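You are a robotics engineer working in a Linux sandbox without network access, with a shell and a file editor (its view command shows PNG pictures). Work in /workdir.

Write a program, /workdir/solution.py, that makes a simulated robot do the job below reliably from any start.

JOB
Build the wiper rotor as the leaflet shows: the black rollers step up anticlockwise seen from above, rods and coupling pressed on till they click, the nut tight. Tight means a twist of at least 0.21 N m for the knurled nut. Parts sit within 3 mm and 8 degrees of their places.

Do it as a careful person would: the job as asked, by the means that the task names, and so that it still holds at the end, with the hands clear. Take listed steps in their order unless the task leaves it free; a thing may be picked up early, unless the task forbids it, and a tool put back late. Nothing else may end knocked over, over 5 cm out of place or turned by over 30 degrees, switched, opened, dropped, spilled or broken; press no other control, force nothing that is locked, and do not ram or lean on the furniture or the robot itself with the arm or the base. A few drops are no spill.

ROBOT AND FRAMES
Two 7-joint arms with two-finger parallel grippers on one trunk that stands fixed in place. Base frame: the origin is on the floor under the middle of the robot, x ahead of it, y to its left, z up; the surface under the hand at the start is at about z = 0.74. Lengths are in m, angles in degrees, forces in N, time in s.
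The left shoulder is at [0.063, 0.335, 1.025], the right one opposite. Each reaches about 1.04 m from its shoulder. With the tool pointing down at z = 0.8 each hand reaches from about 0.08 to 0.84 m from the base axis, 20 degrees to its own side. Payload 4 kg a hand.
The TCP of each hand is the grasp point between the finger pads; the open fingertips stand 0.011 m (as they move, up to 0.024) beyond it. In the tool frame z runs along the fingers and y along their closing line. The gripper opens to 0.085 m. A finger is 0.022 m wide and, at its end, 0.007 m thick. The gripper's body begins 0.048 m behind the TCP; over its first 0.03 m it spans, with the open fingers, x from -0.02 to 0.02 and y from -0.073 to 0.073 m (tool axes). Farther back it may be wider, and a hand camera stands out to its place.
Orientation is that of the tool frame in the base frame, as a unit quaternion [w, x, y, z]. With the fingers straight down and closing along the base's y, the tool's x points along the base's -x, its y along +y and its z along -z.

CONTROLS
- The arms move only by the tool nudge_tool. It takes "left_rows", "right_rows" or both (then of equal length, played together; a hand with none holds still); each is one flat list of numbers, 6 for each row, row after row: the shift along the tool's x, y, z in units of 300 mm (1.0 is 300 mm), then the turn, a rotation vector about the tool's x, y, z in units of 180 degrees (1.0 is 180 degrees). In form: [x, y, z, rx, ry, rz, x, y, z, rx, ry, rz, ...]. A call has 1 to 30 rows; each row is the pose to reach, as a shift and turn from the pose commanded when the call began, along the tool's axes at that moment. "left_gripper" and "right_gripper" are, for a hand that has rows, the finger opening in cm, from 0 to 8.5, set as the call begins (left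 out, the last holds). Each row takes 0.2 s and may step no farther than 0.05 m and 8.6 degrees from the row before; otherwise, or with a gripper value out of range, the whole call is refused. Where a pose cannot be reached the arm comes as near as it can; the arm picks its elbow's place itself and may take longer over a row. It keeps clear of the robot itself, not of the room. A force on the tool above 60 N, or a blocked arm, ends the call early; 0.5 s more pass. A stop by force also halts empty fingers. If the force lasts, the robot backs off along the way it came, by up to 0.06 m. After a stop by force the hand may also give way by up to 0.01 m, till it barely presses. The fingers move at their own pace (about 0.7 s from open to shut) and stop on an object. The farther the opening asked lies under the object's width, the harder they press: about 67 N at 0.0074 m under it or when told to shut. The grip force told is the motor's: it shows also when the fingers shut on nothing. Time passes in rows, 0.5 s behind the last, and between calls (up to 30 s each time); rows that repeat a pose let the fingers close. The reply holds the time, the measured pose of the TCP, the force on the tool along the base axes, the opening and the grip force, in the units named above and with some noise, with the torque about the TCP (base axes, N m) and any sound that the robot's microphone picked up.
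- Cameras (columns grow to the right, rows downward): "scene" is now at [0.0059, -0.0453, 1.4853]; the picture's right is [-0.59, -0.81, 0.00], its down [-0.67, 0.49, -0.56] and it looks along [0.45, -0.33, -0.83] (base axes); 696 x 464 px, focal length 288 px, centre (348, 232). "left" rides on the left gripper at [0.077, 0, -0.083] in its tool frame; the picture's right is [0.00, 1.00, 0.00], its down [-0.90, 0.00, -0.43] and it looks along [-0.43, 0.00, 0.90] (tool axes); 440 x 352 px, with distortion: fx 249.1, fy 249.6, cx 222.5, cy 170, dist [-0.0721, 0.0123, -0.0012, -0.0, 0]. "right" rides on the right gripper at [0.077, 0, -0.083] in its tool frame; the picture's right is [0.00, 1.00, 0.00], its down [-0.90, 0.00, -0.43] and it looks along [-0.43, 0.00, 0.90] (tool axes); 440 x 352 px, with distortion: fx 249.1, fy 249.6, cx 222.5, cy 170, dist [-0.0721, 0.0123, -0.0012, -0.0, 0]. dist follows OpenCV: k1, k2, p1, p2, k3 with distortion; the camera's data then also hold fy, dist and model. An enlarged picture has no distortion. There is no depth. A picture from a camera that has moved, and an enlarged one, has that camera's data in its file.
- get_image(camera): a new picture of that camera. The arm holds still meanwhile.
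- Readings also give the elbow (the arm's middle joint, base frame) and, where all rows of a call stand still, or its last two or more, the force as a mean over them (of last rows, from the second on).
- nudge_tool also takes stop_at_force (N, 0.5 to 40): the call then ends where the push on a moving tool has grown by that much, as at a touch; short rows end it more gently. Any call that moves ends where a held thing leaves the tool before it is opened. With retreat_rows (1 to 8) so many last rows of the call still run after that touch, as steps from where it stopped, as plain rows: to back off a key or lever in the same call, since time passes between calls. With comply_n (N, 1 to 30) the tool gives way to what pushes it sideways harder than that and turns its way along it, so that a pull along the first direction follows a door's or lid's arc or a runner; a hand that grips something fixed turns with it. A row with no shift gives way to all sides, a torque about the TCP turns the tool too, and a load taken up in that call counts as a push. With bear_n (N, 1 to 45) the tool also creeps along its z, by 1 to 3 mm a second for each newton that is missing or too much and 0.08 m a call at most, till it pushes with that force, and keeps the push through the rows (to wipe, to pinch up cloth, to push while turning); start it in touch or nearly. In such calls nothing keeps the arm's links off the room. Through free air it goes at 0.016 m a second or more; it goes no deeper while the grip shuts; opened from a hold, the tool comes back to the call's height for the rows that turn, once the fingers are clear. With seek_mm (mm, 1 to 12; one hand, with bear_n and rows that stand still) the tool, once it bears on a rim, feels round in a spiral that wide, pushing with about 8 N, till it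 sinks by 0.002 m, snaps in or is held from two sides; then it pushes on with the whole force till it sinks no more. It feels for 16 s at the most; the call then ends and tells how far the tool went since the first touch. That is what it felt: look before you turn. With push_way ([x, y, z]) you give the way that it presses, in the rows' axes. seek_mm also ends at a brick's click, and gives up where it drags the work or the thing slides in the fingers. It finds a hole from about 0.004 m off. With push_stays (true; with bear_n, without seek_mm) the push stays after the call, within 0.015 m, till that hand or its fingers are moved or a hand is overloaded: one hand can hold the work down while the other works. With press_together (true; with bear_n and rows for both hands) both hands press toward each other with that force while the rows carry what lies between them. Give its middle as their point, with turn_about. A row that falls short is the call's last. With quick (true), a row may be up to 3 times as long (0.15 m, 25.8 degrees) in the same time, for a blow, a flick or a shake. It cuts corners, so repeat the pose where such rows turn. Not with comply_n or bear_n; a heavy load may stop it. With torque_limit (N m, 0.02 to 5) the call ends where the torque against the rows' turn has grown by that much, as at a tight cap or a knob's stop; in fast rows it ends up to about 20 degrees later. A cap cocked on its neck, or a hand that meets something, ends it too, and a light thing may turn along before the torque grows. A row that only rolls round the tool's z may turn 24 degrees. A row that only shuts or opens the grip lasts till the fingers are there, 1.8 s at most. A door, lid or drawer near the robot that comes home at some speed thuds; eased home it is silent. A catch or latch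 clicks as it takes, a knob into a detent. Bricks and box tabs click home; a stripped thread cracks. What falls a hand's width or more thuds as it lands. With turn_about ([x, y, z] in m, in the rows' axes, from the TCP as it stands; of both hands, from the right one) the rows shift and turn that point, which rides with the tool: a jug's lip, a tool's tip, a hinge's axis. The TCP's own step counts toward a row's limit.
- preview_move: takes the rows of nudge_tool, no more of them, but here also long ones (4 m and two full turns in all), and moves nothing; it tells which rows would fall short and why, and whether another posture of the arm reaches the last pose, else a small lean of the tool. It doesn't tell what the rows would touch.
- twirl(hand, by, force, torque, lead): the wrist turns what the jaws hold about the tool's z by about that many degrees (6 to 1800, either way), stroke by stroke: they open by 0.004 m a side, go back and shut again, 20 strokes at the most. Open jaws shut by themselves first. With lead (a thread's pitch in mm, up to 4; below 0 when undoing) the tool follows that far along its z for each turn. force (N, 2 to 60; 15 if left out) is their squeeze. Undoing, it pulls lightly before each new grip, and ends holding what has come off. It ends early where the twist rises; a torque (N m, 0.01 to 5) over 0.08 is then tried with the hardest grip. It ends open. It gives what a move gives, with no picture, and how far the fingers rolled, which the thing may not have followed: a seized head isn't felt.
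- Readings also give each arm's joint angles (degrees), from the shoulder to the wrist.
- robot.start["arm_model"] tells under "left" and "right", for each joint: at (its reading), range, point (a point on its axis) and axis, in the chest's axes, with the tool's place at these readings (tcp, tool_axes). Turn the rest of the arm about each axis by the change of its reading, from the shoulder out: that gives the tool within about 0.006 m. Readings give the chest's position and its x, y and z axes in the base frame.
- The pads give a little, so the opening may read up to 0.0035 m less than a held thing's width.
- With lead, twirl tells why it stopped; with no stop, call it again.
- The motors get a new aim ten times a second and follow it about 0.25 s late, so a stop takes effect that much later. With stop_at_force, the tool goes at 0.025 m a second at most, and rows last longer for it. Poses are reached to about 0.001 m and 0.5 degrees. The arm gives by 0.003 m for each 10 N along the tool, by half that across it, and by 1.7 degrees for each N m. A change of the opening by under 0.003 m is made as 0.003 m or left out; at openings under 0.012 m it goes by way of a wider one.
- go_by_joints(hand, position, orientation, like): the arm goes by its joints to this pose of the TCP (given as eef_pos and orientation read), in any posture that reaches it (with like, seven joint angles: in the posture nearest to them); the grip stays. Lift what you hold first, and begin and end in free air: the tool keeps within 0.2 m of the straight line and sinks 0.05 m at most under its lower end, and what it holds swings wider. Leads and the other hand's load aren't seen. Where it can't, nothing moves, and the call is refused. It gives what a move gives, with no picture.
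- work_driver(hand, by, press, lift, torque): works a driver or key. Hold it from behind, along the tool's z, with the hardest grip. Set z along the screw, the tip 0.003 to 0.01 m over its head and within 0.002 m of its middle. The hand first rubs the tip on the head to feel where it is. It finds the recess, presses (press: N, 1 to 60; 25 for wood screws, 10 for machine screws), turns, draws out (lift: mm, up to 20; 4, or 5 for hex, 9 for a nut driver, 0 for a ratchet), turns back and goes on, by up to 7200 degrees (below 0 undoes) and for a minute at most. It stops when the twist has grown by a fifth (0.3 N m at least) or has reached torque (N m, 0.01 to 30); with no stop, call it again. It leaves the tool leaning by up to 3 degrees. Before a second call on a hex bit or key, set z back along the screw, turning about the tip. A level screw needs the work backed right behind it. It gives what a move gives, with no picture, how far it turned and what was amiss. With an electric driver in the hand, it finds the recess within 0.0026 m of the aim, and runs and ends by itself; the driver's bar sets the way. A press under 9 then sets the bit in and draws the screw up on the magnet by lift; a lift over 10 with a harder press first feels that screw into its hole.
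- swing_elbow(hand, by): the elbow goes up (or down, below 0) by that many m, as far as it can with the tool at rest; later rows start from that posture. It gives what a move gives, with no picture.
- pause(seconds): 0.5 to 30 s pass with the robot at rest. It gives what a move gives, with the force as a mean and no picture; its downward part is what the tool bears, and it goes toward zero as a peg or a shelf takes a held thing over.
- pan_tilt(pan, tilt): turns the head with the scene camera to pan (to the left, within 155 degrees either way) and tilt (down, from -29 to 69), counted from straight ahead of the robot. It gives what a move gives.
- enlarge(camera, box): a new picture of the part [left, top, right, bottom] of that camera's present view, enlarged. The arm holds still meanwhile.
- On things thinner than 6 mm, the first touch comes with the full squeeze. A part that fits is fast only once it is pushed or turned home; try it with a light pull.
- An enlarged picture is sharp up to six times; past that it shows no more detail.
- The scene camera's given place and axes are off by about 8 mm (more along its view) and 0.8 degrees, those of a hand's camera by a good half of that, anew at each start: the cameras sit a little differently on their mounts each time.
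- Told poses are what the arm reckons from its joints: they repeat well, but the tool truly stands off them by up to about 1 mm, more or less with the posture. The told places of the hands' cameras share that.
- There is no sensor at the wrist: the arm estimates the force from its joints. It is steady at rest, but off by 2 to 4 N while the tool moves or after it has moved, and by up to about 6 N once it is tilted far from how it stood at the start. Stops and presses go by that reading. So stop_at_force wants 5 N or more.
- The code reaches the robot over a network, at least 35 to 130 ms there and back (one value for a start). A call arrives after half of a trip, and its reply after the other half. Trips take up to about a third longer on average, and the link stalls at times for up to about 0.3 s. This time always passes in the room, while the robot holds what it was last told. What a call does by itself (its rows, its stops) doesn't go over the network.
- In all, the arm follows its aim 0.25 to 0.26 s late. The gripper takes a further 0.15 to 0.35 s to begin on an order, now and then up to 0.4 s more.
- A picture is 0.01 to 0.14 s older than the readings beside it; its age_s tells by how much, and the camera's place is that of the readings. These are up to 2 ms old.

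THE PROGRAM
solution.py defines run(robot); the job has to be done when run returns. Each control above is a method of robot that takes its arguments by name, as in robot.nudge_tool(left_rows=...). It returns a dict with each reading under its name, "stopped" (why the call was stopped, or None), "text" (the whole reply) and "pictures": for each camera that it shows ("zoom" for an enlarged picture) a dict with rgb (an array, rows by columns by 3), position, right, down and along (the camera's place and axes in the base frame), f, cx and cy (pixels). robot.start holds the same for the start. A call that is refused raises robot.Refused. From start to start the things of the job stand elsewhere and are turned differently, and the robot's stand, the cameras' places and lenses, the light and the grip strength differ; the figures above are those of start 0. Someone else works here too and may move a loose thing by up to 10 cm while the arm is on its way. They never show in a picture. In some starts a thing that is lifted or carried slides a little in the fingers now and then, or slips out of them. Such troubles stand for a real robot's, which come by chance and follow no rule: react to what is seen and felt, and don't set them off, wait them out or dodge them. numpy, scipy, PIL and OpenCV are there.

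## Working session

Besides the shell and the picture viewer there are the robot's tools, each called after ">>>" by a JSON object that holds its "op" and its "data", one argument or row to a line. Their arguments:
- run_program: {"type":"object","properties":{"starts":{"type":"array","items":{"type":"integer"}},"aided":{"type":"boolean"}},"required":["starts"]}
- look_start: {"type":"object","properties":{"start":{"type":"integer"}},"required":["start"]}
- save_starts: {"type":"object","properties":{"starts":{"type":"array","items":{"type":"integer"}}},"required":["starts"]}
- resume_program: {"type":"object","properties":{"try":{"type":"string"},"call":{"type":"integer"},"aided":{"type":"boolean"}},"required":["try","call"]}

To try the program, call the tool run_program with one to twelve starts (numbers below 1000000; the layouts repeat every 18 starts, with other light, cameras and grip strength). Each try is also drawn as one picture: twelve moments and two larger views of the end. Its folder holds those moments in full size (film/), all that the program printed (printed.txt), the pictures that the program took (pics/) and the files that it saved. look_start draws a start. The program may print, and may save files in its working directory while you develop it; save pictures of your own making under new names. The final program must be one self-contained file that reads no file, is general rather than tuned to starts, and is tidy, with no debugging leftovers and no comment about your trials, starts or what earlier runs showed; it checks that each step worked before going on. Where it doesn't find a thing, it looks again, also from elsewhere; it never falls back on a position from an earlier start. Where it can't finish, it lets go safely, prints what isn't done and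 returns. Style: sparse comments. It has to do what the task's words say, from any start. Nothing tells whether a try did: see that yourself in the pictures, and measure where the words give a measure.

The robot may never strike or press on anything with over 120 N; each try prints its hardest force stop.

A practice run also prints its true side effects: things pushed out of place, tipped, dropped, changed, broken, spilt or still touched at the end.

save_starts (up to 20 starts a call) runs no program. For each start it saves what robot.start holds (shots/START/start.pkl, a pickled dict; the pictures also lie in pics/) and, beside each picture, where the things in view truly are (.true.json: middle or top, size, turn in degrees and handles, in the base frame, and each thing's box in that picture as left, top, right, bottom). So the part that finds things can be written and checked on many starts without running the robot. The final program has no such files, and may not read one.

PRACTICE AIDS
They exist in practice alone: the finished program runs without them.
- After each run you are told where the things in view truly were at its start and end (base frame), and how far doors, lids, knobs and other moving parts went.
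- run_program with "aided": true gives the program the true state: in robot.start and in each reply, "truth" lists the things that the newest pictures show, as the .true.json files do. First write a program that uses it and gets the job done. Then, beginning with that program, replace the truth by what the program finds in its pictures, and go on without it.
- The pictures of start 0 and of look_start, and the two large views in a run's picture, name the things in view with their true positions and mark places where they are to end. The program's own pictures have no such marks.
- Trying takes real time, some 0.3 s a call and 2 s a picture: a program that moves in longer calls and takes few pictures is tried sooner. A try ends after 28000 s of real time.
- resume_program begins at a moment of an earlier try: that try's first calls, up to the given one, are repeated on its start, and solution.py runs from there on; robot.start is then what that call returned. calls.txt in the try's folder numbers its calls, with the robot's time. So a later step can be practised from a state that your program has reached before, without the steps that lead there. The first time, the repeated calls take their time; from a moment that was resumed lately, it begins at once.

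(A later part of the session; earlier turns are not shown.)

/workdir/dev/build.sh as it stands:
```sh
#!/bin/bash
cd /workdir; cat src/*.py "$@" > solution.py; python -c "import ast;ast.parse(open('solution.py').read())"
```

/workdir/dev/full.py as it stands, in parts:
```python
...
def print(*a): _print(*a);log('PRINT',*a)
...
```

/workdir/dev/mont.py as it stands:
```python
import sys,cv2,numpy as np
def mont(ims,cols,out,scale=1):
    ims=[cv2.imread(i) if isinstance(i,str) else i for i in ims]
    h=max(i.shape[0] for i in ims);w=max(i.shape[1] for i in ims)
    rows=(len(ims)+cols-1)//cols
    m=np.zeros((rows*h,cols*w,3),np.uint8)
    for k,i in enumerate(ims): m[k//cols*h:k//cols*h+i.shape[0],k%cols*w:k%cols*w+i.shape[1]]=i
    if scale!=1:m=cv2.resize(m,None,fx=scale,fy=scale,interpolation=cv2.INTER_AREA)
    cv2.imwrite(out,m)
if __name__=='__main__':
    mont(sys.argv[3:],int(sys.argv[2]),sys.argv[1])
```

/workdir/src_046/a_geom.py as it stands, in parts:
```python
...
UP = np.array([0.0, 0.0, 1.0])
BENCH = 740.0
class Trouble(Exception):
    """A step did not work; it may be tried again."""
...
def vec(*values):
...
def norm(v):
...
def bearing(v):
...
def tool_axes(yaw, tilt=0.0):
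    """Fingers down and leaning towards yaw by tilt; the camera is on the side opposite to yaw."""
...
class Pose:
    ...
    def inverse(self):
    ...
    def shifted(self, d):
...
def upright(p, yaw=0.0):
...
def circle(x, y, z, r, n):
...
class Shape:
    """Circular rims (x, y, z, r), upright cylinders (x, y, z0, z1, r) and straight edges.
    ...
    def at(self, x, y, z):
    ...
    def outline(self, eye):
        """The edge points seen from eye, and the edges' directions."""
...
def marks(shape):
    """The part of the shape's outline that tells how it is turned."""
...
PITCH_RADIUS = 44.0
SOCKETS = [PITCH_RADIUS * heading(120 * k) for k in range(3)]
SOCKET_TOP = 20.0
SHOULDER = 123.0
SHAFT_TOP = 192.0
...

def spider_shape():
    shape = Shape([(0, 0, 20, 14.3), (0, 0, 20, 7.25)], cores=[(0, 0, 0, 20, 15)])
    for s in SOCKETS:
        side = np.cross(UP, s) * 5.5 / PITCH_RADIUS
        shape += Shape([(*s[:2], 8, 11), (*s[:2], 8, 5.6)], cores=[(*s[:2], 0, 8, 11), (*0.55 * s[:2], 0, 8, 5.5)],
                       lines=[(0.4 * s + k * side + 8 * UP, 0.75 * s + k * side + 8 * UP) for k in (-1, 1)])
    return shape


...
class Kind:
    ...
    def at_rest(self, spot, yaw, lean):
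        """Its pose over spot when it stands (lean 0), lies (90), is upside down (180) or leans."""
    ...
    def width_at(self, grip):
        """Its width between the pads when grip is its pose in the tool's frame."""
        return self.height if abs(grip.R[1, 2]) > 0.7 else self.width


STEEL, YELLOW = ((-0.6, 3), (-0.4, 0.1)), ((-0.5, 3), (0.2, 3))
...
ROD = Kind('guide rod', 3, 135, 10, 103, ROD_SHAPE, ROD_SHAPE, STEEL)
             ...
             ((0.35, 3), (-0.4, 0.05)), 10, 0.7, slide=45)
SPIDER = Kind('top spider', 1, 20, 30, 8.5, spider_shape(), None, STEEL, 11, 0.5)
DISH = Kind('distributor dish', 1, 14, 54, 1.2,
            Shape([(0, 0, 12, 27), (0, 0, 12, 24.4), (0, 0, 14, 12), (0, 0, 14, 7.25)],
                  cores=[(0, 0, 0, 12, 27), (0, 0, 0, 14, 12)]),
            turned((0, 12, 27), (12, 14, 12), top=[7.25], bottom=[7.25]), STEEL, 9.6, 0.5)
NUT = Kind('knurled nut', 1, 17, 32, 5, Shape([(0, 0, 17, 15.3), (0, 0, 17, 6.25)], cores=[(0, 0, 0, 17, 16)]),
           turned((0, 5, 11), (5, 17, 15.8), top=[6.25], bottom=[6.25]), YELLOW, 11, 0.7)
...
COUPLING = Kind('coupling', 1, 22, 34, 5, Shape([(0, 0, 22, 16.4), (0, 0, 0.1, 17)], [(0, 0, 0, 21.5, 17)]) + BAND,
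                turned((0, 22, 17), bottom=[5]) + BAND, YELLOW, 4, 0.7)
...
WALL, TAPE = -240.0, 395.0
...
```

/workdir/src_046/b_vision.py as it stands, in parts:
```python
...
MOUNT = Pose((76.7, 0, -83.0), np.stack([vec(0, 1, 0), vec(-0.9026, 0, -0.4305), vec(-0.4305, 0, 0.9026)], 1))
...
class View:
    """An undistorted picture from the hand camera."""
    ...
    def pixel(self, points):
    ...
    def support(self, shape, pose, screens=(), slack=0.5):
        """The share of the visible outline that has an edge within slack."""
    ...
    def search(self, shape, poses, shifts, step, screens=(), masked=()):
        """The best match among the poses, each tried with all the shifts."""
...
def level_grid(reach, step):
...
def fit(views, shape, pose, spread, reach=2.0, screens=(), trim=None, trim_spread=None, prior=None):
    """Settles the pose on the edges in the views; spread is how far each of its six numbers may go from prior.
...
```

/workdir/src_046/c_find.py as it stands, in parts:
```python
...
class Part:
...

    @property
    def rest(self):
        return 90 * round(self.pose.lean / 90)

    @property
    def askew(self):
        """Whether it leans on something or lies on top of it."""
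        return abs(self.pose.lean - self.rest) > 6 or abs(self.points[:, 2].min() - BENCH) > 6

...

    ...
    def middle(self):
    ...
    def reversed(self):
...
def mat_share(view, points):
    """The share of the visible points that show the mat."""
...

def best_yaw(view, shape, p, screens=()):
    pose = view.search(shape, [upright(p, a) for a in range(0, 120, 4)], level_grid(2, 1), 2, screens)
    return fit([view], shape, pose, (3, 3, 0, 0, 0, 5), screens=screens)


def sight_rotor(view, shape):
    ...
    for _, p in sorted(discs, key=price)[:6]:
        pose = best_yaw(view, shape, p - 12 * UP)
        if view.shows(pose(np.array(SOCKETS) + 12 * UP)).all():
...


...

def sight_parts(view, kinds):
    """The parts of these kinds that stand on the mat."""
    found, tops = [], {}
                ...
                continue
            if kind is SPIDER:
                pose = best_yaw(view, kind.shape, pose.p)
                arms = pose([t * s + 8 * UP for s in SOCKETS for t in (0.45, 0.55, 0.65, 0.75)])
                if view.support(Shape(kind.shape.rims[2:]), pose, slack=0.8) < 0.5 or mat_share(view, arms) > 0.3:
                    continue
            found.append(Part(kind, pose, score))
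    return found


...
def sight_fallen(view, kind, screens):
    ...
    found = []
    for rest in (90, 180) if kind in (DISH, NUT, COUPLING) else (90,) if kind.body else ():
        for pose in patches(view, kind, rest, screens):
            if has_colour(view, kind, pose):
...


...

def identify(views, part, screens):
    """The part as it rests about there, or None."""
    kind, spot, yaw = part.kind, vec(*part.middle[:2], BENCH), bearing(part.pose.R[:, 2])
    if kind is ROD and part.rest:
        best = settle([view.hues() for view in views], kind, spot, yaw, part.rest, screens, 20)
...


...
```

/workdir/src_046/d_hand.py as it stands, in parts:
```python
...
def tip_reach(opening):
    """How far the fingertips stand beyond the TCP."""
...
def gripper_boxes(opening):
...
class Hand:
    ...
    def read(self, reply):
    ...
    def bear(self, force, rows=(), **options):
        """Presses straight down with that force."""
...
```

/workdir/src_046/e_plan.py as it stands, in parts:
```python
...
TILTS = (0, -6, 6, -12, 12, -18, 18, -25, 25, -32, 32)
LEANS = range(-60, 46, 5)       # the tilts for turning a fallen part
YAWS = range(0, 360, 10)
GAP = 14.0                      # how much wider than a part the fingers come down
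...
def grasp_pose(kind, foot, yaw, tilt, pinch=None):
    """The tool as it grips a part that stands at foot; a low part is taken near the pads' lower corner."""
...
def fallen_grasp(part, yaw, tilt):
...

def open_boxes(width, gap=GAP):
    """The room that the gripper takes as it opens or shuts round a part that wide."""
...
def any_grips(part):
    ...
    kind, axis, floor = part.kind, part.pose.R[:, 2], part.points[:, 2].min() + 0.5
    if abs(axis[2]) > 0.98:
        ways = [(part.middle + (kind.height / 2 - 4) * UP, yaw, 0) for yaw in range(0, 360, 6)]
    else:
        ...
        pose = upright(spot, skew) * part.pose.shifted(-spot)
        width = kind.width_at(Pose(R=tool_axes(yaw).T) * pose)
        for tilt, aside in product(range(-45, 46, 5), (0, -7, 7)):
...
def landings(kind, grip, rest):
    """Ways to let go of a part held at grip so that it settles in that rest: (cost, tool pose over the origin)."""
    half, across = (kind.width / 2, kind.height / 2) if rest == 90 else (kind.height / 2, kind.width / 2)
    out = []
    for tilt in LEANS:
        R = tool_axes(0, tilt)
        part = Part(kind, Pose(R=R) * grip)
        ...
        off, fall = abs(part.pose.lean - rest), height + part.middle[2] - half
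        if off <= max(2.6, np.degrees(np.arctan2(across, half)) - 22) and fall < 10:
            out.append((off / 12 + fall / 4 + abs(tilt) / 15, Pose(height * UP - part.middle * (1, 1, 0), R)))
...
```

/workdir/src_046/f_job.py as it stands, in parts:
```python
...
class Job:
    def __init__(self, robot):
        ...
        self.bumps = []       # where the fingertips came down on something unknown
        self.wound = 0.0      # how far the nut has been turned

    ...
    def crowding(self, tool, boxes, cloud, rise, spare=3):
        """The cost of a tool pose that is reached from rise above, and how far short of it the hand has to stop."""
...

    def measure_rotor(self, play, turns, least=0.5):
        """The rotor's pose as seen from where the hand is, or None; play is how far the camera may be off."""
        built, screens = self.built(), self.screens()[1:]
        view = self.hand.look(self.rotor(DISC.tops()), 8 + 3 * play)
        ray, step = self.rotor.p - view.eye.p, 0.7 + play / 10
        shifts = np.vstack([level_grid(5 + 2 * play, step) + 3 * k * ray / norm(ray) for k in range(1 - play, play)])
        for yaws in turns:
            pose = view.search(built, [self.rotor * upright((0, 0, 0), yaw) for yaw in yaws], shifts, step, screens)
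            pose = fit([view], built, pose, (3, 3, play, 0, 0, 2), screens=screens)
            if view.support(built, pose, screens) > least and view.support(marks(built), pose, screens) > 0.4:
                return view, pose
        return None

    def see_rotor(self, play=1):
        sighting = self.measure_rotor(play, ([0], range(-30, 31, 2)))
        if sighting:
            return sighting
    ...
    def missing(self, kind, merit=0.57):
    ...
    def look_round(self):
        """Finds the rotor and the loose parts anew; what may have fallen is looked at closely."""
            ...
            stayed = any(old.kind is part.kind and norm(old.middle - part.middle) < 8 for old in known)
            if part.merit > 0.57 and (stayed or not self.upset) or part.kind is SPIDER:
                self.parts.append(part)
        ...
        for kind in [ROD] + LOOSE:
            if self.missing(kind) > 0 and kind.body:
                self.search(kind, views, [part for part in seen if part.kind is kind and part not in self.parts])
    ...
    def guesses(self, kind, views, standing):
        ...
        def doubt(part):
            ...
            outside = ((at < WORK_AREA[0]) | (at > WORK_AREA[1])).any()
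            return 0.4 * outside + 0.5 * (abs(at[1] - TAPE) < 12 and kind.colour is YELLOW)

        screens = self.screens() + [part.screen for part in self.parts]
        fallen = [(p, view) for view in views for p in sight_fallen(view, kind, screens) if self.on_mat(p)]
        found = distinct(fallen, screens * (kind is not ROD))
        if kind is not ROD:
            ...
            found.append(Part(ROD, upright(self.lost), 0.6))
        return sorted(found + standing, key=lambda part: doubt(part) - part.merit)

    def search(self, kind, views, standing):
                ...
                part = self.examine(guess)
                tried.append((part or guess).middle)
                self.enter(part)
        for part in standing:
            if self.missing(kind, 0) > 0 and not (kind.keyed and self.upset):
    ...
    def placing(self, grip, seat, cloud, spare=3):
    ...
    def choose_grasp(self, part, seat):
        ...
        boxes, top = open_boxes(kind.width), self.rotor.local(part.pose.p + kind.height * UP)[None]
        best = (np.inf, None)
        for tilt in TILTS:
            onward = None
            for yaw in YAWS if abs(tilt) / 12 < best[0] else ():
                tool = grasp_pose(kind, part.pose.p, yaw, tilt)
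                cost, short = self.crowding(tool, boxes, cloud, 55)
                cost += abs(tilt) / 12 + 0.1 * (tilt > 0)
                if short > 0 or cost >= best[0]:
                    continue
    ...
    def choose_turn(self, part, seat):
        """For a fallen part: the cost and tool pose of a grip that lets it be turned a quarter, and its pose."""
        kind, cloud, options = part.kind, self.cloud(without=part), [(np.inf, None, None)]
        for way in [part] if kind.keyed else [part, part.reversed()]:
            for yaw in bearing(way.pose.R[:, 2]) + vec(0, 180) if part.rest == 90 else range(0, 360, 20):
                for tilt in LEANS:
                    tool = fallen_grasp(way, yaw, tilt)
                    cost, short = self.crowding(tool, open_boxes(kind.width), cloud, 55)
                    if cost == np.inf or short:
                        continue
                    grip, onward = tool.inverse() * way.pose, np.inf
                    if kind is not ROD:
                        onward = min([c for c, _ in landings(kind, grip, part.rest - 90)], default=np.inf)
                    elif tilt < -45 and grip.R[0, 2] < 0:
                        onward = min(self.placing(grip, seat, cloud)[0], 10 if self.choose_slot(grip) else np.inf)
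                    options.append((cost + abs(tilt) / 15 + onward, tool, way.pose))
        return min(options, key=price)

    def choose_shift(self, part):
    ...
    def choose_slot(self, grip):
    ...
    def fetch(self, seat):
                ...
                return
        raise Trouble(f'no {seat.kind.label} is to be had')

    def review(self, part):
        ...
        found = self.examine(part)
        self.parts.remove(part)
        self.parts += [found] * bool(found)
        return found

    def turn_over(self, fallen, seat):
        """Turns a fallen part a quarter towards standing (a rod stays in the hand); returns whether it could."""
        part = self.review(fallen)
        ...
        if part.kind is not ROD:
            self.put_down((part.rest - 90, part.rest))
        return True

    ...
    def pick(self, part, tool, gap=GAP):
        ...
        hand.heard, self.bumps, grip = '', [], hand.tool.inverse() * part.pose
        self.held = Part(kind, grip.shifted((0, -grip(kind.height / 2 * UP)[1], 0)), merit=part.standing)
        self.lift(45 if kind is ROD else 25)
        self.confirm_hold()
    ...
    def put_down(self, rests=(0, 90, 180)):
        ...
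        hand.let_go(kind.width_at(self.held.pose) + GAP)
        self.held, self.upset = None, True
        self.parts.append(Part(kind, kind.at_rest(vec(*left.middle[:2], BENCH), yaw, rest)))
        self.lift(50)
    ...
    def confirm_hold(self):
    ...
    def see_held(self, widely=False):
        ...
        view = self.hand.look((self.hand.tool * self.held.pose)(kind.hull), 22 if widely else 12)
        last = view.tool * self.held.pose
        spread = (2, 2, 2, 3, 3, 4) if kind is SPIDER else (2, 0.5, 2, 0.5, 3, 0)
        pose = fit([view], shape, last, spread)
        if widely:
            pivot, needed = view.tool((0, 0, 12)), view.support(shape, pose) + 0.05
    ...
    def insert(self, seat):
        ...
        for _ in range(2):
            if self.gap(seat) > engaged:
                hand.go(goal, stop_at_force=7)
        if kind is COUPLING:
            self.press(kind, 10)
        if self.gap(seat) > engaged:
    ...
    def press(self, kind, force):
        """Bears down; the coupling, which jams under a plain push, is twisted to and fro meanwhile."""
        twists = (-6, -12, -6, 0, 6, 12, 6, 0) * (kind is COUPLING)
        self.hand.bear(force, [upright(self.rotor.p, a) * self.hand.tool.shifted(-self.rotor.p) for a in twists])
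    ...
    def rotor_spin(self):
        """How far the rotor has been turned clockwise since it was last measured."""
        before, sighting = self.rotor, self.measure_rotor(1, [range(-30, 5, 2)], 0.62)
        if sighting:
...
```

```bash
cd /workdir; cat dev/t11.py | head -40; cat dev/resume.py; ls dev | tr '\n' ' '; sed -n '/== top spider/,$p' runs/046_start154/log.txt | grep -E "stock|round" | cut -c1-250 | head -8; python - <<'EOF'
import pickle
V=pickle.load(open('/workdir/runs/046_start154/views.pkl','rb'))
print(len(V),[ (i,v[0]) for i,v in enumerate(V) if v[0] in (80,81,82)])
EOF
```

```text
exec(open('/workdir/dev/load.py').read())
sys.path.insert(0,'/workdir/dev')
import runpy
M=runpy.run_path('/workdir/dev/mock.py')
def mkjob(st):
    R=M['Robot'](st,[]);j=Job(R);P=lambda p:Pose(p.p,p.R)
    j.rotor,j.rack,j.leaflet=P(R.rotor),P(R.rack),P(R.leaf);K={k.label:k for k in LOOSE+[ROD]}
    j.parts=[Part(K[t.kind.label],P(t.pose)) for t in R.things];return j
if __name__=='__main__':
  for st in range(18):
    j=mkjob(st);S=seats();out=[]
    for k in range(3):
        j.fitted=S[:k];row=[]
        for tilt in (-45,-50,-55,-60):
            rod=Part(ROD,ROD.at_rest(vec(400,0,BENCH),0,90));tool=fallen_grasp(rod,0,tilt);g=tool.inverse()*rod.pose
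            row.append(j.placing(g,S[k],j.cloud())[0])
        out.append(np.round(row,1))
    print(st,j.rotor.p[:2].round(),*out)
"""resume.py run_dir 'step name' [hooks...]: builds solution.py to carry on from that step; prints the call number."""
import sys,os,re,pickle,subprocess
rd,step=sys.argv[1:3];hooks=sys.argv[3:]
if os.path.exists(rd+'/states.pkl'):
    st=[s for n,s in pickle.load(open(rd+'/states.pkl','rb')) if n==step][0]
else:
    sys.argv=sys.argv[:1];src=open('/workdir/dev/t11.py').read().split("if __name__")[0];exec(src)
    j=mkjob(int(rd.split('start')[-1]));L=open(rd+'/log.txt').read().split('\n');k=[i for i,l in enumerate(L) if l.startswith('== '+step)][0]
    m=[re.search(r'measure_rotor \[(.*?)\] y (\S+)',l) for l in L[:k]];m=[x for x in m if x][-1]
    pp=lambda p:(p.p.tolist(),p.R.tolist())
    S=seats();done=[s.name for s in S].index(step);parts=list(j.parts)
    for l in L[:k]:
        g=re.search(r'fit pick \[(.*?)\]',l)
        if g:
            p=vec(*g.group(1).split());q=min(parts,key=lambda q:norm(q.pose.p-p))
            if norm(q.pose.p-p)<10: parts.remove(q)
    left={s.kind for s in S[done:]};parts=[p for p in parts if p.kind in left]
    stock=[l for l in L[:k] if l.startswith('  stock') or l.startswith('  round')][-1];K={q.label[:5]:q for q in LOOSE+[ROD]}
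    picks=[vec(*g.group(1).split()) for g in (re.search(r'fit pick \[(.*?)\]',l) for l in L[L.index(stock):k]) if g]
    parts=[Part(K[a],upright((float(x),float(y),BENCH))) for a,x,y in re.findall(r'([a-z][a-z ]{4})\d*\((-?\d+),(-?\d+),',stock)]
    parts=[p for p in parts if p.kind in left and all(norm(p.pose.p-q)>10 for q in picks)]
    clock=float([re.search(r't=(\S+)',l).group(1) for l in L[:k] if ' t=' in l][-1])
    st=dict(rotor=pp(upright(vec(*m.group(1).split()),float(m.group(2)))),rack=pp(j.rack),leaflet=pp(j.leaflet),parts=[(p.kind.label,pp(p.pose),1.0) for p in parts],
        done=done,slot=j.rack(RACK_SLOTS[0]).tolist(),upset=False,wound=0.0,trim=pickle.load(open(rd+'/views.pkl','rb'))[-1][2].tolist(),bias=[0,0,0],clock=clock)
call=[int(l.split()[0]) for l in open(rd+'/calls.txt') if 'enlarge' not in l and float(l.split()[1])<=st['clock']+0.06][-1]
s0=pickle.load(open('/workdir/shots/0/start.pkl','rb'));MODEL={k:s0[k] for k in ('arm_model','chest position')}
open('/tmp/state.py','w').write(f'''
_ci=Chain.__init__
Chain.__init__=lambda self,start,side:_ci(self,{MODEL!r},side)
STATE={st!r}
def _prep(self):
    s=STATE;P=lambda v:Pose(v[0],np.array(v[1]));K={{k.label:k for k in LOOSE+[ROD]}}
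    self.rotor,self.rack,self.leaflet=P(s['rotor']),P(s['rack']),P(s['leaflet'])
    self.parts=[Part(K[l],P(p),m) for l,p,m in s['parts']];self.slot=vec(*s['slot']);self.upset=s['upset'];self.wound=s['wound']
    self.hand.trim=vec(*s['trim']);self.hand.bias=vec(*s['bias']);self.hand.mount=Pose(s.get('mount',MOUNT.p),MOUNT.R);self.hand.read(self.robot.start);self.done=s['done'];self.fitted=seats()[:self.done]
def _build(self):
    _prep(self)
    for seat in seats()[self.done:globals().get('UNTIL',99)]:
        self.insist(seat.name,self.fit_part,seat);self.done+=1
Job.build=_build
''')
subprocess.run(['/workdir/dev/build.sh','dev/debug.py','dev/full.py','/tmp/state.py',*hooks])
print('call',call,'clock',st['clock'],[(p[0],[round(v) for v in p[1][0]]) for p in st['parts']])
after.py base.py brief.sh build.sh cal4.npy calonly.py debug.py e1.py e2.py e3.py e4.py e5.py e6.py e7.py e8.py e9.py fingcal.py full.py gripcam.py handstate.py ik.py kin.py load.py mc.py mm.sh mock.py mont.py multi.sh nut.py redrop.py resume.py short.py slips.py slips2.py stress.py t1.py t10.py t11.py t12.py t13.py t14.py t15.py t16.py t17.py t18.py t19.py t2.py t20.py t21.py t22.py t23.py t24.py t25.py t26.py t27.py t28.py t29.py t3.py t30.py t31.py t32.py t4.py t5.py t6.py t7.py t8.py t9.py touch.py v0.py x1.py x2.py   stock True trim [ 2.2  7.3 -0.6  0.   0.1  0.2] distr(654,-318,1.0) knurl(374,-297,1.0) coupl(621,-218,1.0) top s(567,-346,0.8)
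  stock True trim [ 2.2  7.3 -0.6  0.   0.1  0.2] distr(654,-318,1.0) top s(564,-344,1.0) knurl(374,-296,1.0) coupl(621,-218,1.0)
  round distr0(654,-318,1.0) top s0(564,-344,1.0) knurl0(374,-296,1.0) coupl0(621,-218,1.0)
  stock True trim [ 2.2  7.3 -0.6  0.   0.1  0.2] distr(654,-319,1.0) knurl(374,-297,1.0) coupl(620,-219,1.0) top s(567,-346,0.8)
  stock True trim [ 2.2  7.3 -0.6  0.   0.1  0.2] distr(654,-319,1.0) top s(564,-344,1.0) knurl(373,-297,1.0) coupl(620,-219,1.0)
  round distr0(654,-319,1.0) top s0(564,-344,1.0) knurl0(373,-297,1.0) coupl0(620,-219,1.0)
  stock True trim [ 2.2  7.3 -0.6  0.   0.1  0.2] distr(655,-319,1.0) knurl(374,-296,1.0) coupl(620,-218,1.0) top s(567,-346,0.8)
  stock True trim [ 2.2  7.3 -0.6  0.   0.1  0.2] distr(655,-319,1.0) top s(564,-344,1.0) knurl(374,-296,1.0) coupl(620,-218,1.0)
309 [(119, 80), (120, 81), (121, 81), (122, 81), (123, 81), (124, 81), (125, 81), (126, 81), (127, 81), (128, 81), (129, 81), (130, 81), (131, 81), (132, 81), (133, 81), (134, 81), (135, 81), (136, 81), (137, 81), (138, 81), (139, 82), (140, 82), (141, 82), (142, 82), (143, 82), (144, 82), (145, 82), (146, 82), (147, 82), (148, 82), (149, 82), (150, 82), (151, 82), (152, 82), (153, 82), (154, 82), (155, 82), (156, 82), (157, 82)]
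```

```bash
cd /workdir; cat dev/load.py; cat > dev/t33.py <<'EOF'
exec(open('/workdir/dev/load.py').read())
import pickle
V=pickle.load(open('runs/046_start154/views.pkl','rb'))
def mk(i):
    v=View(V[i][1],V[i][2],MOUNT.shifted((2.2,.1,1.1)));v.boxes=np.delete(gripper_boxes(V[i][3]),range(1,7),0);return v
def under(a,b,c,d):
    shape = Shape([(0, 0, 0, a), (0, 0, 0, b)], cores=[(0, 0, 0, 20, 15)])
    for s in SOCKETS:
        side = np.cross(UP, s) * 5.5 / PITCH_RADIUS
        shape += Shape([(*s[:2], 0, c), (*s[:2], 0, d)], cores=[(*s[:2], 0, 8, 11), (*0.55 * s[:2], 0, 8, 5.5)],
                       lines=[(0.4 * s + k * side, 0.75 * s + k * side) for k in (-1, 1)])
    return shape
if __name__=='__main__':
  v=mk(138);sh=under(15,8,11,6.5)
  poses=[SPIDER.at_rest(vec(566,-343,740),a,180) for a in range(0,120,2)]
  p=v.search(sh,poses,level_grid(8,1),1);p=fit([v],sh,p,(3,3,.3,0,0,4));print(p.p,p.yaw,v.support(sh,p))
  for c in [(0,0),SOCKETS[0][:2],SOCKETS[1][:2],SOCKETS[2][:2]]:
    print([ (float(r),round(v.support(Shape([(*c,0,r)]),p,slack=.2),1)) for r in np.arange(5,16,.25) if v.support(Shape([(*c,0,r)]),p,slack=.2)>.5])
  im=cv2.resize(np.ascontiguousarray(v.rgb[...,::-1]),None,fx=2,fy=2,interpolation=cv2.INTER_CUBIC)
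  for u in v.pixel(p(v.outline(sh,p)[0])): cv2.circle(im,tuple(np.round(u*2+.5).astype(int)),1,(0,0,255),-1)
  cv2.imwrite('/tmp/m1.png',im)
EOF
python dev/t33.py
```

```text
import glob,pickle,json,sys,time
for _f in sorted(glob.glob('/workdir/src/*.py')): exec(open(_f).read())
sys.path.insert(0,'/workdir/dev')
from mont import mont
np.set_printoptions(precision=2,suppress=True,linewidth=200)
def truth(s):
    th={}
    for c in ['scene','left','right']:
        for t in json.load(open(f'/workdir/shots/{s%18}/pics/000_{c}.true.json'))['things']: th[(t['name'],tuple(t['centre']))]=t
    return list(th.values())
def draw(v,items,k=1):
    im=cv2.resize(v.rgb[...,::-1],None,fx=k,fy=k,interpolation=cv2.INTER_CUBIC)
    for shape,pose in items:
        X,_=v.outline(shape,pose)
        for u in (v.pixel(pose(X))+.5)*k-.5:
            cv2.circle(im,tuple(np.round(u*16).astype(int)),10,(0,0,255),-1,cv2.LINE_AA,4)
    return im
[ 566.81 -343.09  760.14] -141.96076350172154 0.7089201877934272
[(7.0, 0.6), (8.25, 1.0), (8.5, 0.9), (15.0, 0.7), (15.25, 0.6)]
[(10.75, 0.6), (11.0, 0.5)]
[]
[(5.5, 1.0), (5.75, 1.0), (7.25, 0.7), (11.0, 0.9), (11.25, 0.8)]
```

View /tmp/m1.png

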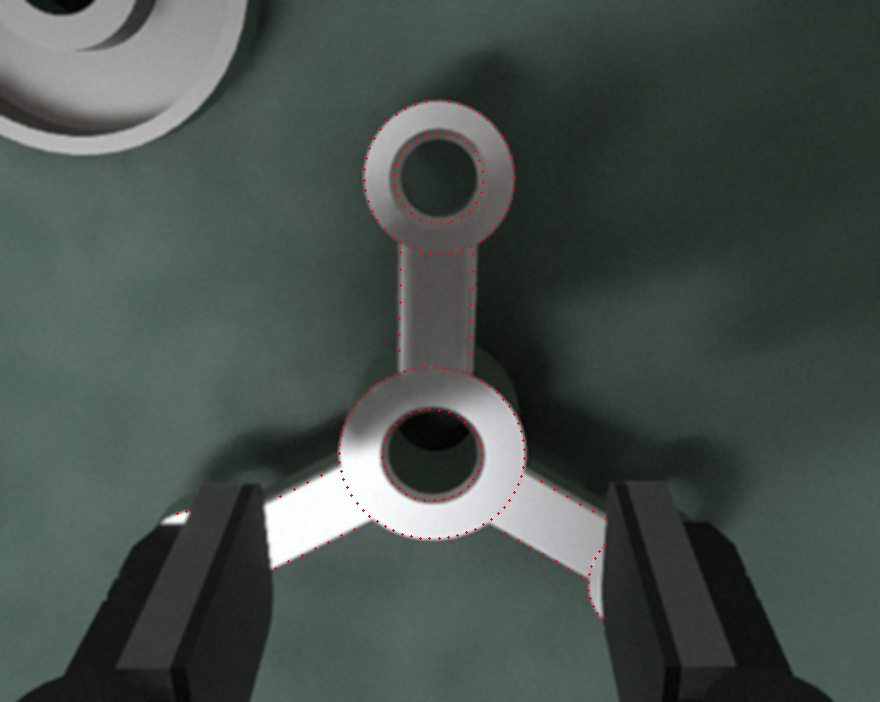

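```bash
cd /workdir; cat > /tmp/ed.py <<'EOF'
def sub(f,a,b):
    s=open('src/'+f).read(); assert s.count(a)==1,(f,a,s.count(a)); open('src/'+f,'w').write(s.replace(a,b))
# geometry
sub('a_geom.py','''def spider_shape():
    shape = Shape([(0, 0, 20, 14.3), (0, 0, 20, 7.25)], cores=[(0, 0, 0, 20, 15)])
    for s in SOCKETS:
        side = np.cross(UP, s) * 5.5 / PITCH_RADIUS
        shape += Shape([(*s[:2], 8, 11), (*s[:2], 8, 5.6)], cores=[(*s[:2], 0, 8, 11), (*0.55 * s[:2], 0, 8, 5.5)],
                       lines=[(0.4 * s + k * side + 8 * UP, 0.75 * s + k * side + 8 * UP) for k in (-1, 1)])
    return shape
''','''def spider_shape(hub, radii, arms):
    """The spider with the edges on one of its faces: the hub's height and radii there, and the arms' height."""
    shape = Shape([(0, 0, hub, r) for r in radii], cores=[(0, 0, 0, 20, 15)])
    for s in SOCKETS:
        side = np.cross(UP, s) * 5.5 / PITCH_RADIUS
        shape += Shape([(*s[:2], arms, r) for r in (EYE_WIDTH / 2, 5.6)],
                       cores=[(*s[:2], 0, 8, EYE_WIDTH / 2), (*0.55 * s[:2], 0, 8, 5.5)],
                       lines=[[t * s + k * side + arms * UP for t in (0.4, 0.75)] for k in (-1, 1)])
    return shape
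''')
sub('a_geom.py','''SOCKET_TOP = 20.0
''','''EYES = np.array(SOCKETS) + 4 * UP
EYE_WIDTH = 22.0
SOCKET_TOP = 20.0
''')
sub('a_geom.py','''        return self.height if abs(grip.R[1, 2]) > 0.7 else self.width
''','''        if self is SPIDER and norm(grip.inverse().p[:2]) > 35:
            return EYE_WIDTH
        return self.height if abs(grip.R[1, 2]) > 0.7 else self.width
''')
sub('a_geom.py','''SPIDER = Kind('top spider', 1, 20, 30, 8.5, spider_shape(), None, STEEL, 11, 0.5)
''','''SPIDER = Kind('top spider', 1, 20, 30, 8.5, spider_shape(20, (14.3, 7.25), 8), spider_shape(0, (15, 8.3), 0),
              STEEL, 11, 0.5)
''')
# finding
sub('c_find.py','''def best_yaw(view, shape, p, screens=()):
    pose = view.search(shape, [upright(p, a) for a in range(0, 120, 4)], level_grid(2, 1), 2, screens)
''','''def best_yaw(view, shape, pose, shifts=level_grid(2, 1), screens=()):
    pose = view.search(shape, [pose * upright((0, 0, 0), a) for a in range(0, 120, 4)], shifts, 2, screens)
''')
sub('c_find.py','pose = best_yaw(view, shape, p - 12 * UP)','pose = best_yaw(view, shape, upright(p - 12 * UP))')
sub('c_find.py','''            if kind is SPIDER:
                pose = best_yaw(view, kind.shape, pose.p)
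                arms = pose([t * s + 8 * UP for s in SOCKETS for t in (0.45, 0.55, 0.65, 0.75)])
                if view.support(Shape(kind.shape.rims[2:]), pose, slack=0.8) < 0.5 or mat_share(view, arms) > 0.3:
                    continue
            found.append(Part(kind, pose, score))
    return found
''','''            pose = sight_spider(view, pose.p) if kind is SPIDER else pose
            if pose:
                found.append(Part(kind, pose, score))
    return found
''')
sub('c_find.py','''def sight_parts(view, kinds):
''','''def sight_spider(view, spot):
    """The spider's pose, if what looks like its hub at spot has its arms and eyes too."""
    for rest, shape in ((0, SPIDER.shape), (180, SPIDER.body)):
        pose = best_yaw(view, shape, SPIDER.at_rest(spot, 0, rest))
        arms = pose([t * s + shape.rims[2][2] * UP for s in SOCKETS for t in (0.45, 0.55, 0.65, 0.75)])
        if view.support(Shape(shape.rims[2:]), pose, slack=0.8) >= 0.5 and mat_share(view, arms) <= 0.3:
            return pose
    return None


def sight_parts(view, kinds):
''')
sub('c_find.py','''    for rest in (90, 180) if kind in (DISH, NUT, COUPLING) else (90,) if kind.body else ():
''','''    for rest in () if kind is SPIDER else (90, 180) if kind in (DISH, NUT, COUPLING) else (90,):
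''')
sub('c_find.py','''def identify(views, part, screens):
    """The part as it rests about there, or None."""
    kind, spot, yaw = part.kind, vec(*part.middle[:2], BENCH), bearing(part.pose.R[:, 2])
''','''def identify_spider(views, spot, screens):
    found = []
    for rest, shape in ((0, SPIDER.shape), (180, SPIDER.body)):
        for view in views:
            start = best_yaw(view, shape, SPIDER.at_rest(spot, 0, rest), level_grid(48, 2), screens)
            pose = fit(views, shape, start, (3, 3, 0.7, 0, 0, 4), screens=screens)
            found.append(Part(SPIDER, pose, np.mean([v.support(shape, pose, screens, slack=0.7) for v in views])))
    return max((part for part in found if part.merit > 0.6), key=lambda part: part.merit, default=None)


def identify(views, part, screens):
    """The part as it rests about there, or None."""
    kind, spot, yaw = part.kind, vec(*part.middle[:2], BENCH), bearing(part.pose.R[:, 2])
    if kind is SPIDER:
        return identify_spider(views, spot, screens)
''')
# planning
sub('e_plan.py','''def open_boxes(width, gap=GAP):''','''def turning_grips(part):
    """The grips from which a fallen part may be turned, as (tilt, tool pose); the spider is taken by an eye."""
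    if part.kind is SPIDER:
        return [(tilt, Pose(eye, tool_axes(bearing(eye - part.middle) + skew, tilt))
                 * Pose((0, 0, 9 - tip_reach(EYE_WIDTH))))
                for eye in part.pose(EYES) for skew in (0, -15, 15, -30, 30) for tilt in (-50, -55, -60)]
    yaws = bearing(part.pose.R[:, 2]) + vec(0, 180) if part.rest == 90 else range(0, 360, 20)
    return [(tilt, fallen_grasp(part, yaw, tilt)) for yaw in yaws for tilt in LEANS]


def open_boxes(width, gap=GAP):''')
sub('e_plan.py','''    if abs(axis[2]) > 0.98:
        ways''','''    if kind is SPIDER and part.rest:
        ways = [(eye, bearing(eye - part.middle) + side, 0) for eye in part.pose(EYES) for side in (0, 180)]
    elif abs(axis[2]) > 0.98:
        ways''')
sub('e_plan.py','width = kind.width_at(Pose(R=tool_axes(yaw).T) * pose)','width = kind.width_at(Pose(spot, tool_axes(yaw)).inverse() * pose)')
sub('e_plan.py','''    out = []
    for tilt in LEANS:
        R = tool_axes(0, tilt)''','''    tilts, steepest, highest, out = LEANS, max(2.6, np.degrees(np.arctan2(across, half)) - 22), 10, []
    if kind is SPIDER and not rest:     # stood on two eyes and leaning, it topples onto its foot
        tilts, steepest, highest = range(-60, 71, 5), 66, 48
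    for tilt in tilts:
        R = tool_axes(0, tilt)''')
sub('e_plan.py','''        if off <= max(2.6, np.degrees(np.arctan2(across, half)) - 22) and fall < 10:''','''        if off <= steepest and fall < highest:''')
# job
sub('f_job.py','''    def measure_rotor(self, play, turns, least=0.5):
        """The rotor's pose as seen from where the hand is, or None; play is how far the camera may be off."""
''','''    def measure_rotor(self, play, searches, least=0.5):
        """The view from where the hand is and the rotor's pose in it, or None; play is how far the camera may be off.

        The searches (turns, reach) are tried till one fits well.
        """
''')
sub('f_job.py','''        ray, step = self.rotor.p - view.eye.p, 0.7 + play / 10
        shifts = np.vstack([level_grid(5 + 2 * play, step) + 3 * k * ray / norm(ray) for k in range(1 - play, play)])
        for yaws in turns:
            pose = view.search(built, [self.rotor * upright((0, 0, 0), yaw) for yaw in yaws], shifts, step, screens)
            pose = fit([view], built, pose, (3, 3, play, 0, 0, 2), screens=screens)
            if view.support(built, pose, screens) > least and view.support(marks(built), pose, screens) > 0.4:
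                return view, pose
        return None

    def see_rotor(self, play=1):
        sighting = self.measure_rotor(play, ([0], range(-30, 31, 2)))
''','''        ray, step, best = self.rotor.p - view.eye.p, 0.7 + play / 10, (least, None)
        for yaws, reach in searches:
            shifts = np.vstack([level_grid(reach, step) + 3 * k * ray / norm(ray) for k in range(1 - play, play)])
            pose = view.search(built, [self.rotor * upright((0, 0, 0), yaw) for yaw in yaws], shifts, step, screens)
            pose = fit([view], built, pose, (3, 3, play, 0, 0, 2), screens=screens)
            if view.support(marks(built), pose, screens) > 0.4:
                best = max(best, (view.support(built, pose, screens), (view, pose)), key=price)
            if best[0] > 0.65:
                break
        return best[1]

    def see_rotor(self, play=1):
        near = 5 + 2 * play
        sighting = self.measure_rotor(play, [([0], near), (range(-30, 31, 2), near), (range(-6, 7, 2), 21)])
''')
sub('f_job.py','self.measure_rotor(1, [range(-30, 5, 2)], 0.62)','self.measure_rotor(1, [(range(-30, 5, 2), 7)], 0.62)')
sub('f_job.py','''            if part.merit > 0.57 and (stayed or not self.upset) or part.kind is SPIDER:''','''            if part.merit > 0.57 and (stayed or not self.upset):''')
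sub('f_job.py','''            if self.missing(kind) > 0 and kind.body:''','''            if self.missing(kind) > 0:''')
sub('f_job.py','''        best = (np.inf, None)
        for tilt in TILTS:
            onward = None
            for yaw in YAWS if abs(tilt) / 12 < best[0] else ():
                tool = grasp_pose(kind, part.pose.p, yaw, tilt)
                cost, short = self.crowding(tool, boxes, cloud, 55)
                cost += abs(tilt) / 12 + 0.1 * (tilt > 0)
''','''        flat = part.pose.yaw + 15 if kind is SPIDER else 0      # held by its corners, the twelve-sided hub may turn
        best = (np.inf, None)
        for tilt in TILTS:
            onward = None
            for yaw in YAWS if abs(tilt) / 12 < best[0] else ():
                tool = grasp_pose(kind, part.pose.p, flat + yaw, tilt)
                cost, short = self.crowding(tool, boxes, cloud, 55)
                cost += abs(tilt) / 12 + 0.1 * (tilt > 0) + 3 * (kind is SPIDER and yaw % 30 > 0)
''')
sub('f_job.py','''        """For a fallen part: the cost and tool pose of a grip that lets it be turned a quarter, and its pose."""
        kind, cloud, options = part.kind, self.cloud(without=part), [(np.inf, None, None)]
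        for way in [part] if kind.keyed else [part, part.reversed()]:
            for yaw in bearing(way.pose.R[:, 2]) + vec(0, 180) if part.rest == 90 else range(0, 360, 20):
                for tilt in LEANS:
                    tool = fallen_grasp(way, yaw, tilt)
                    cost, short = self.crowding(tool, open_boxes(kind.width), cloud, 55)
                    if cost == np.inf or short:
                        continue
                    grip, onward = tool.inverse() * way.pose, np.inf
                    if kind is not ROD:
                        onward = min([c for c, _ in landings(kind, grip, part.rest - 90)], default=np.inf)
                    elif tilt < -45 and grip.R[0, 2] < 0:
                        onward = min(self.placing(grip, seat, cloud)[0], 10 if self.choose_slot(grip) else np.inf)
                    options.append((cost + abs(tilt) / 15 + onward, tool, way.pose))
        return min(options, key=price)
''','''        """For a fallen part: the cost and tool pose of a grip that lets it be turned to its next rest, and its pose."""
        kind, cloud, options = part.kind, self.cloud(without=part), [(np.inf, None, None)]
        for way in [part] if kind.keyed else [part, part.reversed()]:
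            for tilt, tool in turning_grips(way):
                grip, onward = tool.inverse() * way.pose, np.inf
                cost, short = self.crowding(tool, open_boxes(kind.width_at(grip)), cloud, 55)
                if cost == np.inf or short:
                    continue
                if kind is not ROD:
                    onward = min([c for c, _ in landings(kind, grip, part.next_rest)], default=np.inf)
                elif tilt < -45 and grip.R[0, 2] < 0:
                    onward = min(self.placing(grip, seat, cloud)[0], 10 if self.choose_slot(grip) else np.inf)
                options.append((cost + abs(tilt) / 15 + onward, tool, way.pose))
        return min(options, key=price)
''')
sub('c_find.py','''    @property
    def askew(self):''','''    @property
    def next_rest(self):
        """On its way back to standing; the spider cannot lie on its side."""
        return 0 if self.kind is SPIDER else self.rest - 90

    @property
    def askew(self):''')
sub('f_job.py','''        """Turns a fallen part a quarter towards standing (a rod stays in the hand); returns whether it could."""''','''        """Turns a fallen part to its next rest (a rod stays in the hand); returns whether it could."""''')
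sub('f_job.py','''            self.put_down((part.rest - 90, part.rest))
''','''            self.put_down((part.next_rest, part.rest))
        if part.kind is SPIDER:
            self.review(self.parts[-1])
''')
sub('f_job.py','''        self.held = Part(kind, grip.shifted((0, -grip(kind.height / 2 * UP)[1], 0)), merit=part.standing)
''','''        aside = 0 if kind is SPIDER and part.rest else grip(kind.height / 2 * UP)[1]
        self.held = Part(kind, grip.shifted((0, -aside, 0)), merit=part.standing)
''')
sub('f_job.py','''            self.parts.remove(part)
            self.look_round()
            raise Trouble(f'the {kind.label} is not where it was')''','''            self.parts.remove(part)
            self.upset |= kind is SPIDER
            self.look_round()
            raise Trouble(f'the {kind.label} is not where it was')''')
sub('f_job.py','''        last = view.tool * self.held.pose
''','''        last = view.tool * self.held.pose
        if kind is SPIDER:
            last = view.search(shape, [last * upright((0, 0, 0), a) for a in range(-24, 25, 2)], level_grid(2, 1), 2)
''')
sub('f_job.py','''        if self.gap(seat) > engaged:
            hand.bear(8, seek_mm=4)
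        self.confirm_hold()
''','''        if self.gap(seat) > engaged and kind is SPIDER:
            self.press(kind, 6)
            hand.bear(6)
        elif self.gap(seat) > engaged:
            hand.bear(8, seek_mm=4)
        self.confirm_hold()
''')
sub('f_job.py','''        """Bears down; the coupling, which jams under a plain push, is twisted to and fro meanwhile."""
        twists = (-6, -12, -6, 0, 6, 12, 6, 0) * (kind is COUPLING)''','''        """Bears down; twisting to and fro keeps the coupling from jamming and lets the spider's eyes find the rods."""
        twists = (-6, -12, -6, 0, 6, 12, 6, 0) * (kind in (SPIDER, COUPLING))''')
# searching: spots that were looked at in vain come last; a part that stays lost ends the job
sub('f_job.py','''            return 0.4 * outside + 0.5 * (abs(at[1] - TAPE) < 12 and kind.colour is YELLOW)
''','''            return 0.4 * outside + 0.5 * (abs(at[1] - TAPE) < 12 and kind.colour is YELLOW)

        def rank(part):
            return doubt(part) - part.merit + 0.6 * sum(norm(part.middle - p) < 25 for p in self.barren)
''')
sub('f_job.py','''        return sorted(found + standing, key=lambda part: doubt(part) - part.merit)''','''        return sorted(found + standing, key=rank)''')
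sub('f_job.py','''                tried.append((part or guess).middle)
''','''                tried.append((part or guess).middle)
                self.barren += [guess.middle] * (not part)
''')
sub('f_job.py','''        self.wound = 0.0 ''','''        self.barren = []      # where a missing part was looked for in vain
        self.vain = 0         # how often no part could be had
        self.wound = 0.0 ''')
sub('f_job.py','''        raise Trouble(f'no {seat.kind.label} is to be had')''','''        self.vain += 1
        raise (Trouble if self.vain < 4 else GiveUp)(f'no {seat.kind.label} is to be had')''')
sub('f_job.py','''        self.held, self.upset = None, True
        self.hand.grip(kind.width + 10)''','''        self.held, self.upset, self.barren = None, True, []
        self.hand.grip(kind.width + 10)''')
EOF
python /tmp/ed.py; awk 'length>120 {print FILENAME": "$0}' src/*.py; grep -n "best_yaw\|\.body" src/*.py | cut -c1-140; grep -n "def \|^class" dev/mock.py
```

```text
src/a_geom.py:207:        self.body = body        # its shape once it has fallen over
src/c_find.py:28:        return self.kind.body if self.rest else self.kind.shape, self.pose
src/c_find.py:65:def best_yaw(view, shape, pose, shifts=level_grid(2, 1), screens=()):
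src/c_find.py:76:        pose = best_yaw(view, shape, upright(p - 12 * UP))
src/c_find.py:118:    for rest, shape in ((0, SPIDER.shape), (180, SPIDER.body)):
src/c_find.py:119:        pose = best_yaw(view, shape, SPIDER.at_rest(spot, 0, rest))
src/c_find.py:178:    return Part(kind, pose, np.mean([view.support(kind.body, pose, screens, slack=0.7) for view in views]))
src/c_find.py:186:    starts = [view.search(kind.body, poses, shifts, 1, screens, screens if reach > 20 else ()) for view in views]
src/c_find.py:187:    found = [rated(views, kind, fit(views, kind.body, start, spread, screens=screens), screens) for start in starts]
src/c_find.py:203:            points, along = kind.body.outline(pose.local(view.eye.p))
src/c_find.py:208:    poses = [fit(views, kind.body, pose, (3, 3, 3, 8, 8, 0), reach=2.5, screens=screens) for _, pose in starts]
src/c_find.py:234:    body, pose = part.kind.body, part.pose
src/c_find.py:261:    for rest, shape in ((0, SPIDER.shape), (180, SPIDER.body)):
src/c_find.py:263:            start = best_yaw(view, shape, SPIDER.at_rest(spot, 0, rest), level_grid(48, 2), screens)
14:class Thing:
15:    def __init__(s,kind,pose): s.kind,s.pose,s.on=kind,pose,False
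16:def cast(eye,D,things,boxes):
18:    def put(i,t,ok,col,N):
21:    def near(c,r):
42:class Robot:
44:    def __init__(s,start,faults):
63:    def reply(s,stopped=None,heard=''):
69:    def floor(s,t,free=False):
76:    def lay(s,t,p,yaw,lean=90):
79:    def grip(s,w):
98:    def nudge_tool(s,left_rows=None,right_rows=None,left_gripper=None,right_gripper=None,stop_at_force=None,quick=False,torque_limit=None,bear_n=None,push_way=None,seek_mm=None):
136:    def swing_elbow(s,hand,by): print('MOCK swing');return s.reply()
137:    def pause(s,seconds): s.t+=seconds;return s.reply()
138:    def track(s,G):
143:    def watch(s,T,P):
144:        def once(*a):
155:    def go_by_joints(s,hand,position,orientation,like):
168:    def slips(s):
176:    def enlarge(s,camera,box):
```

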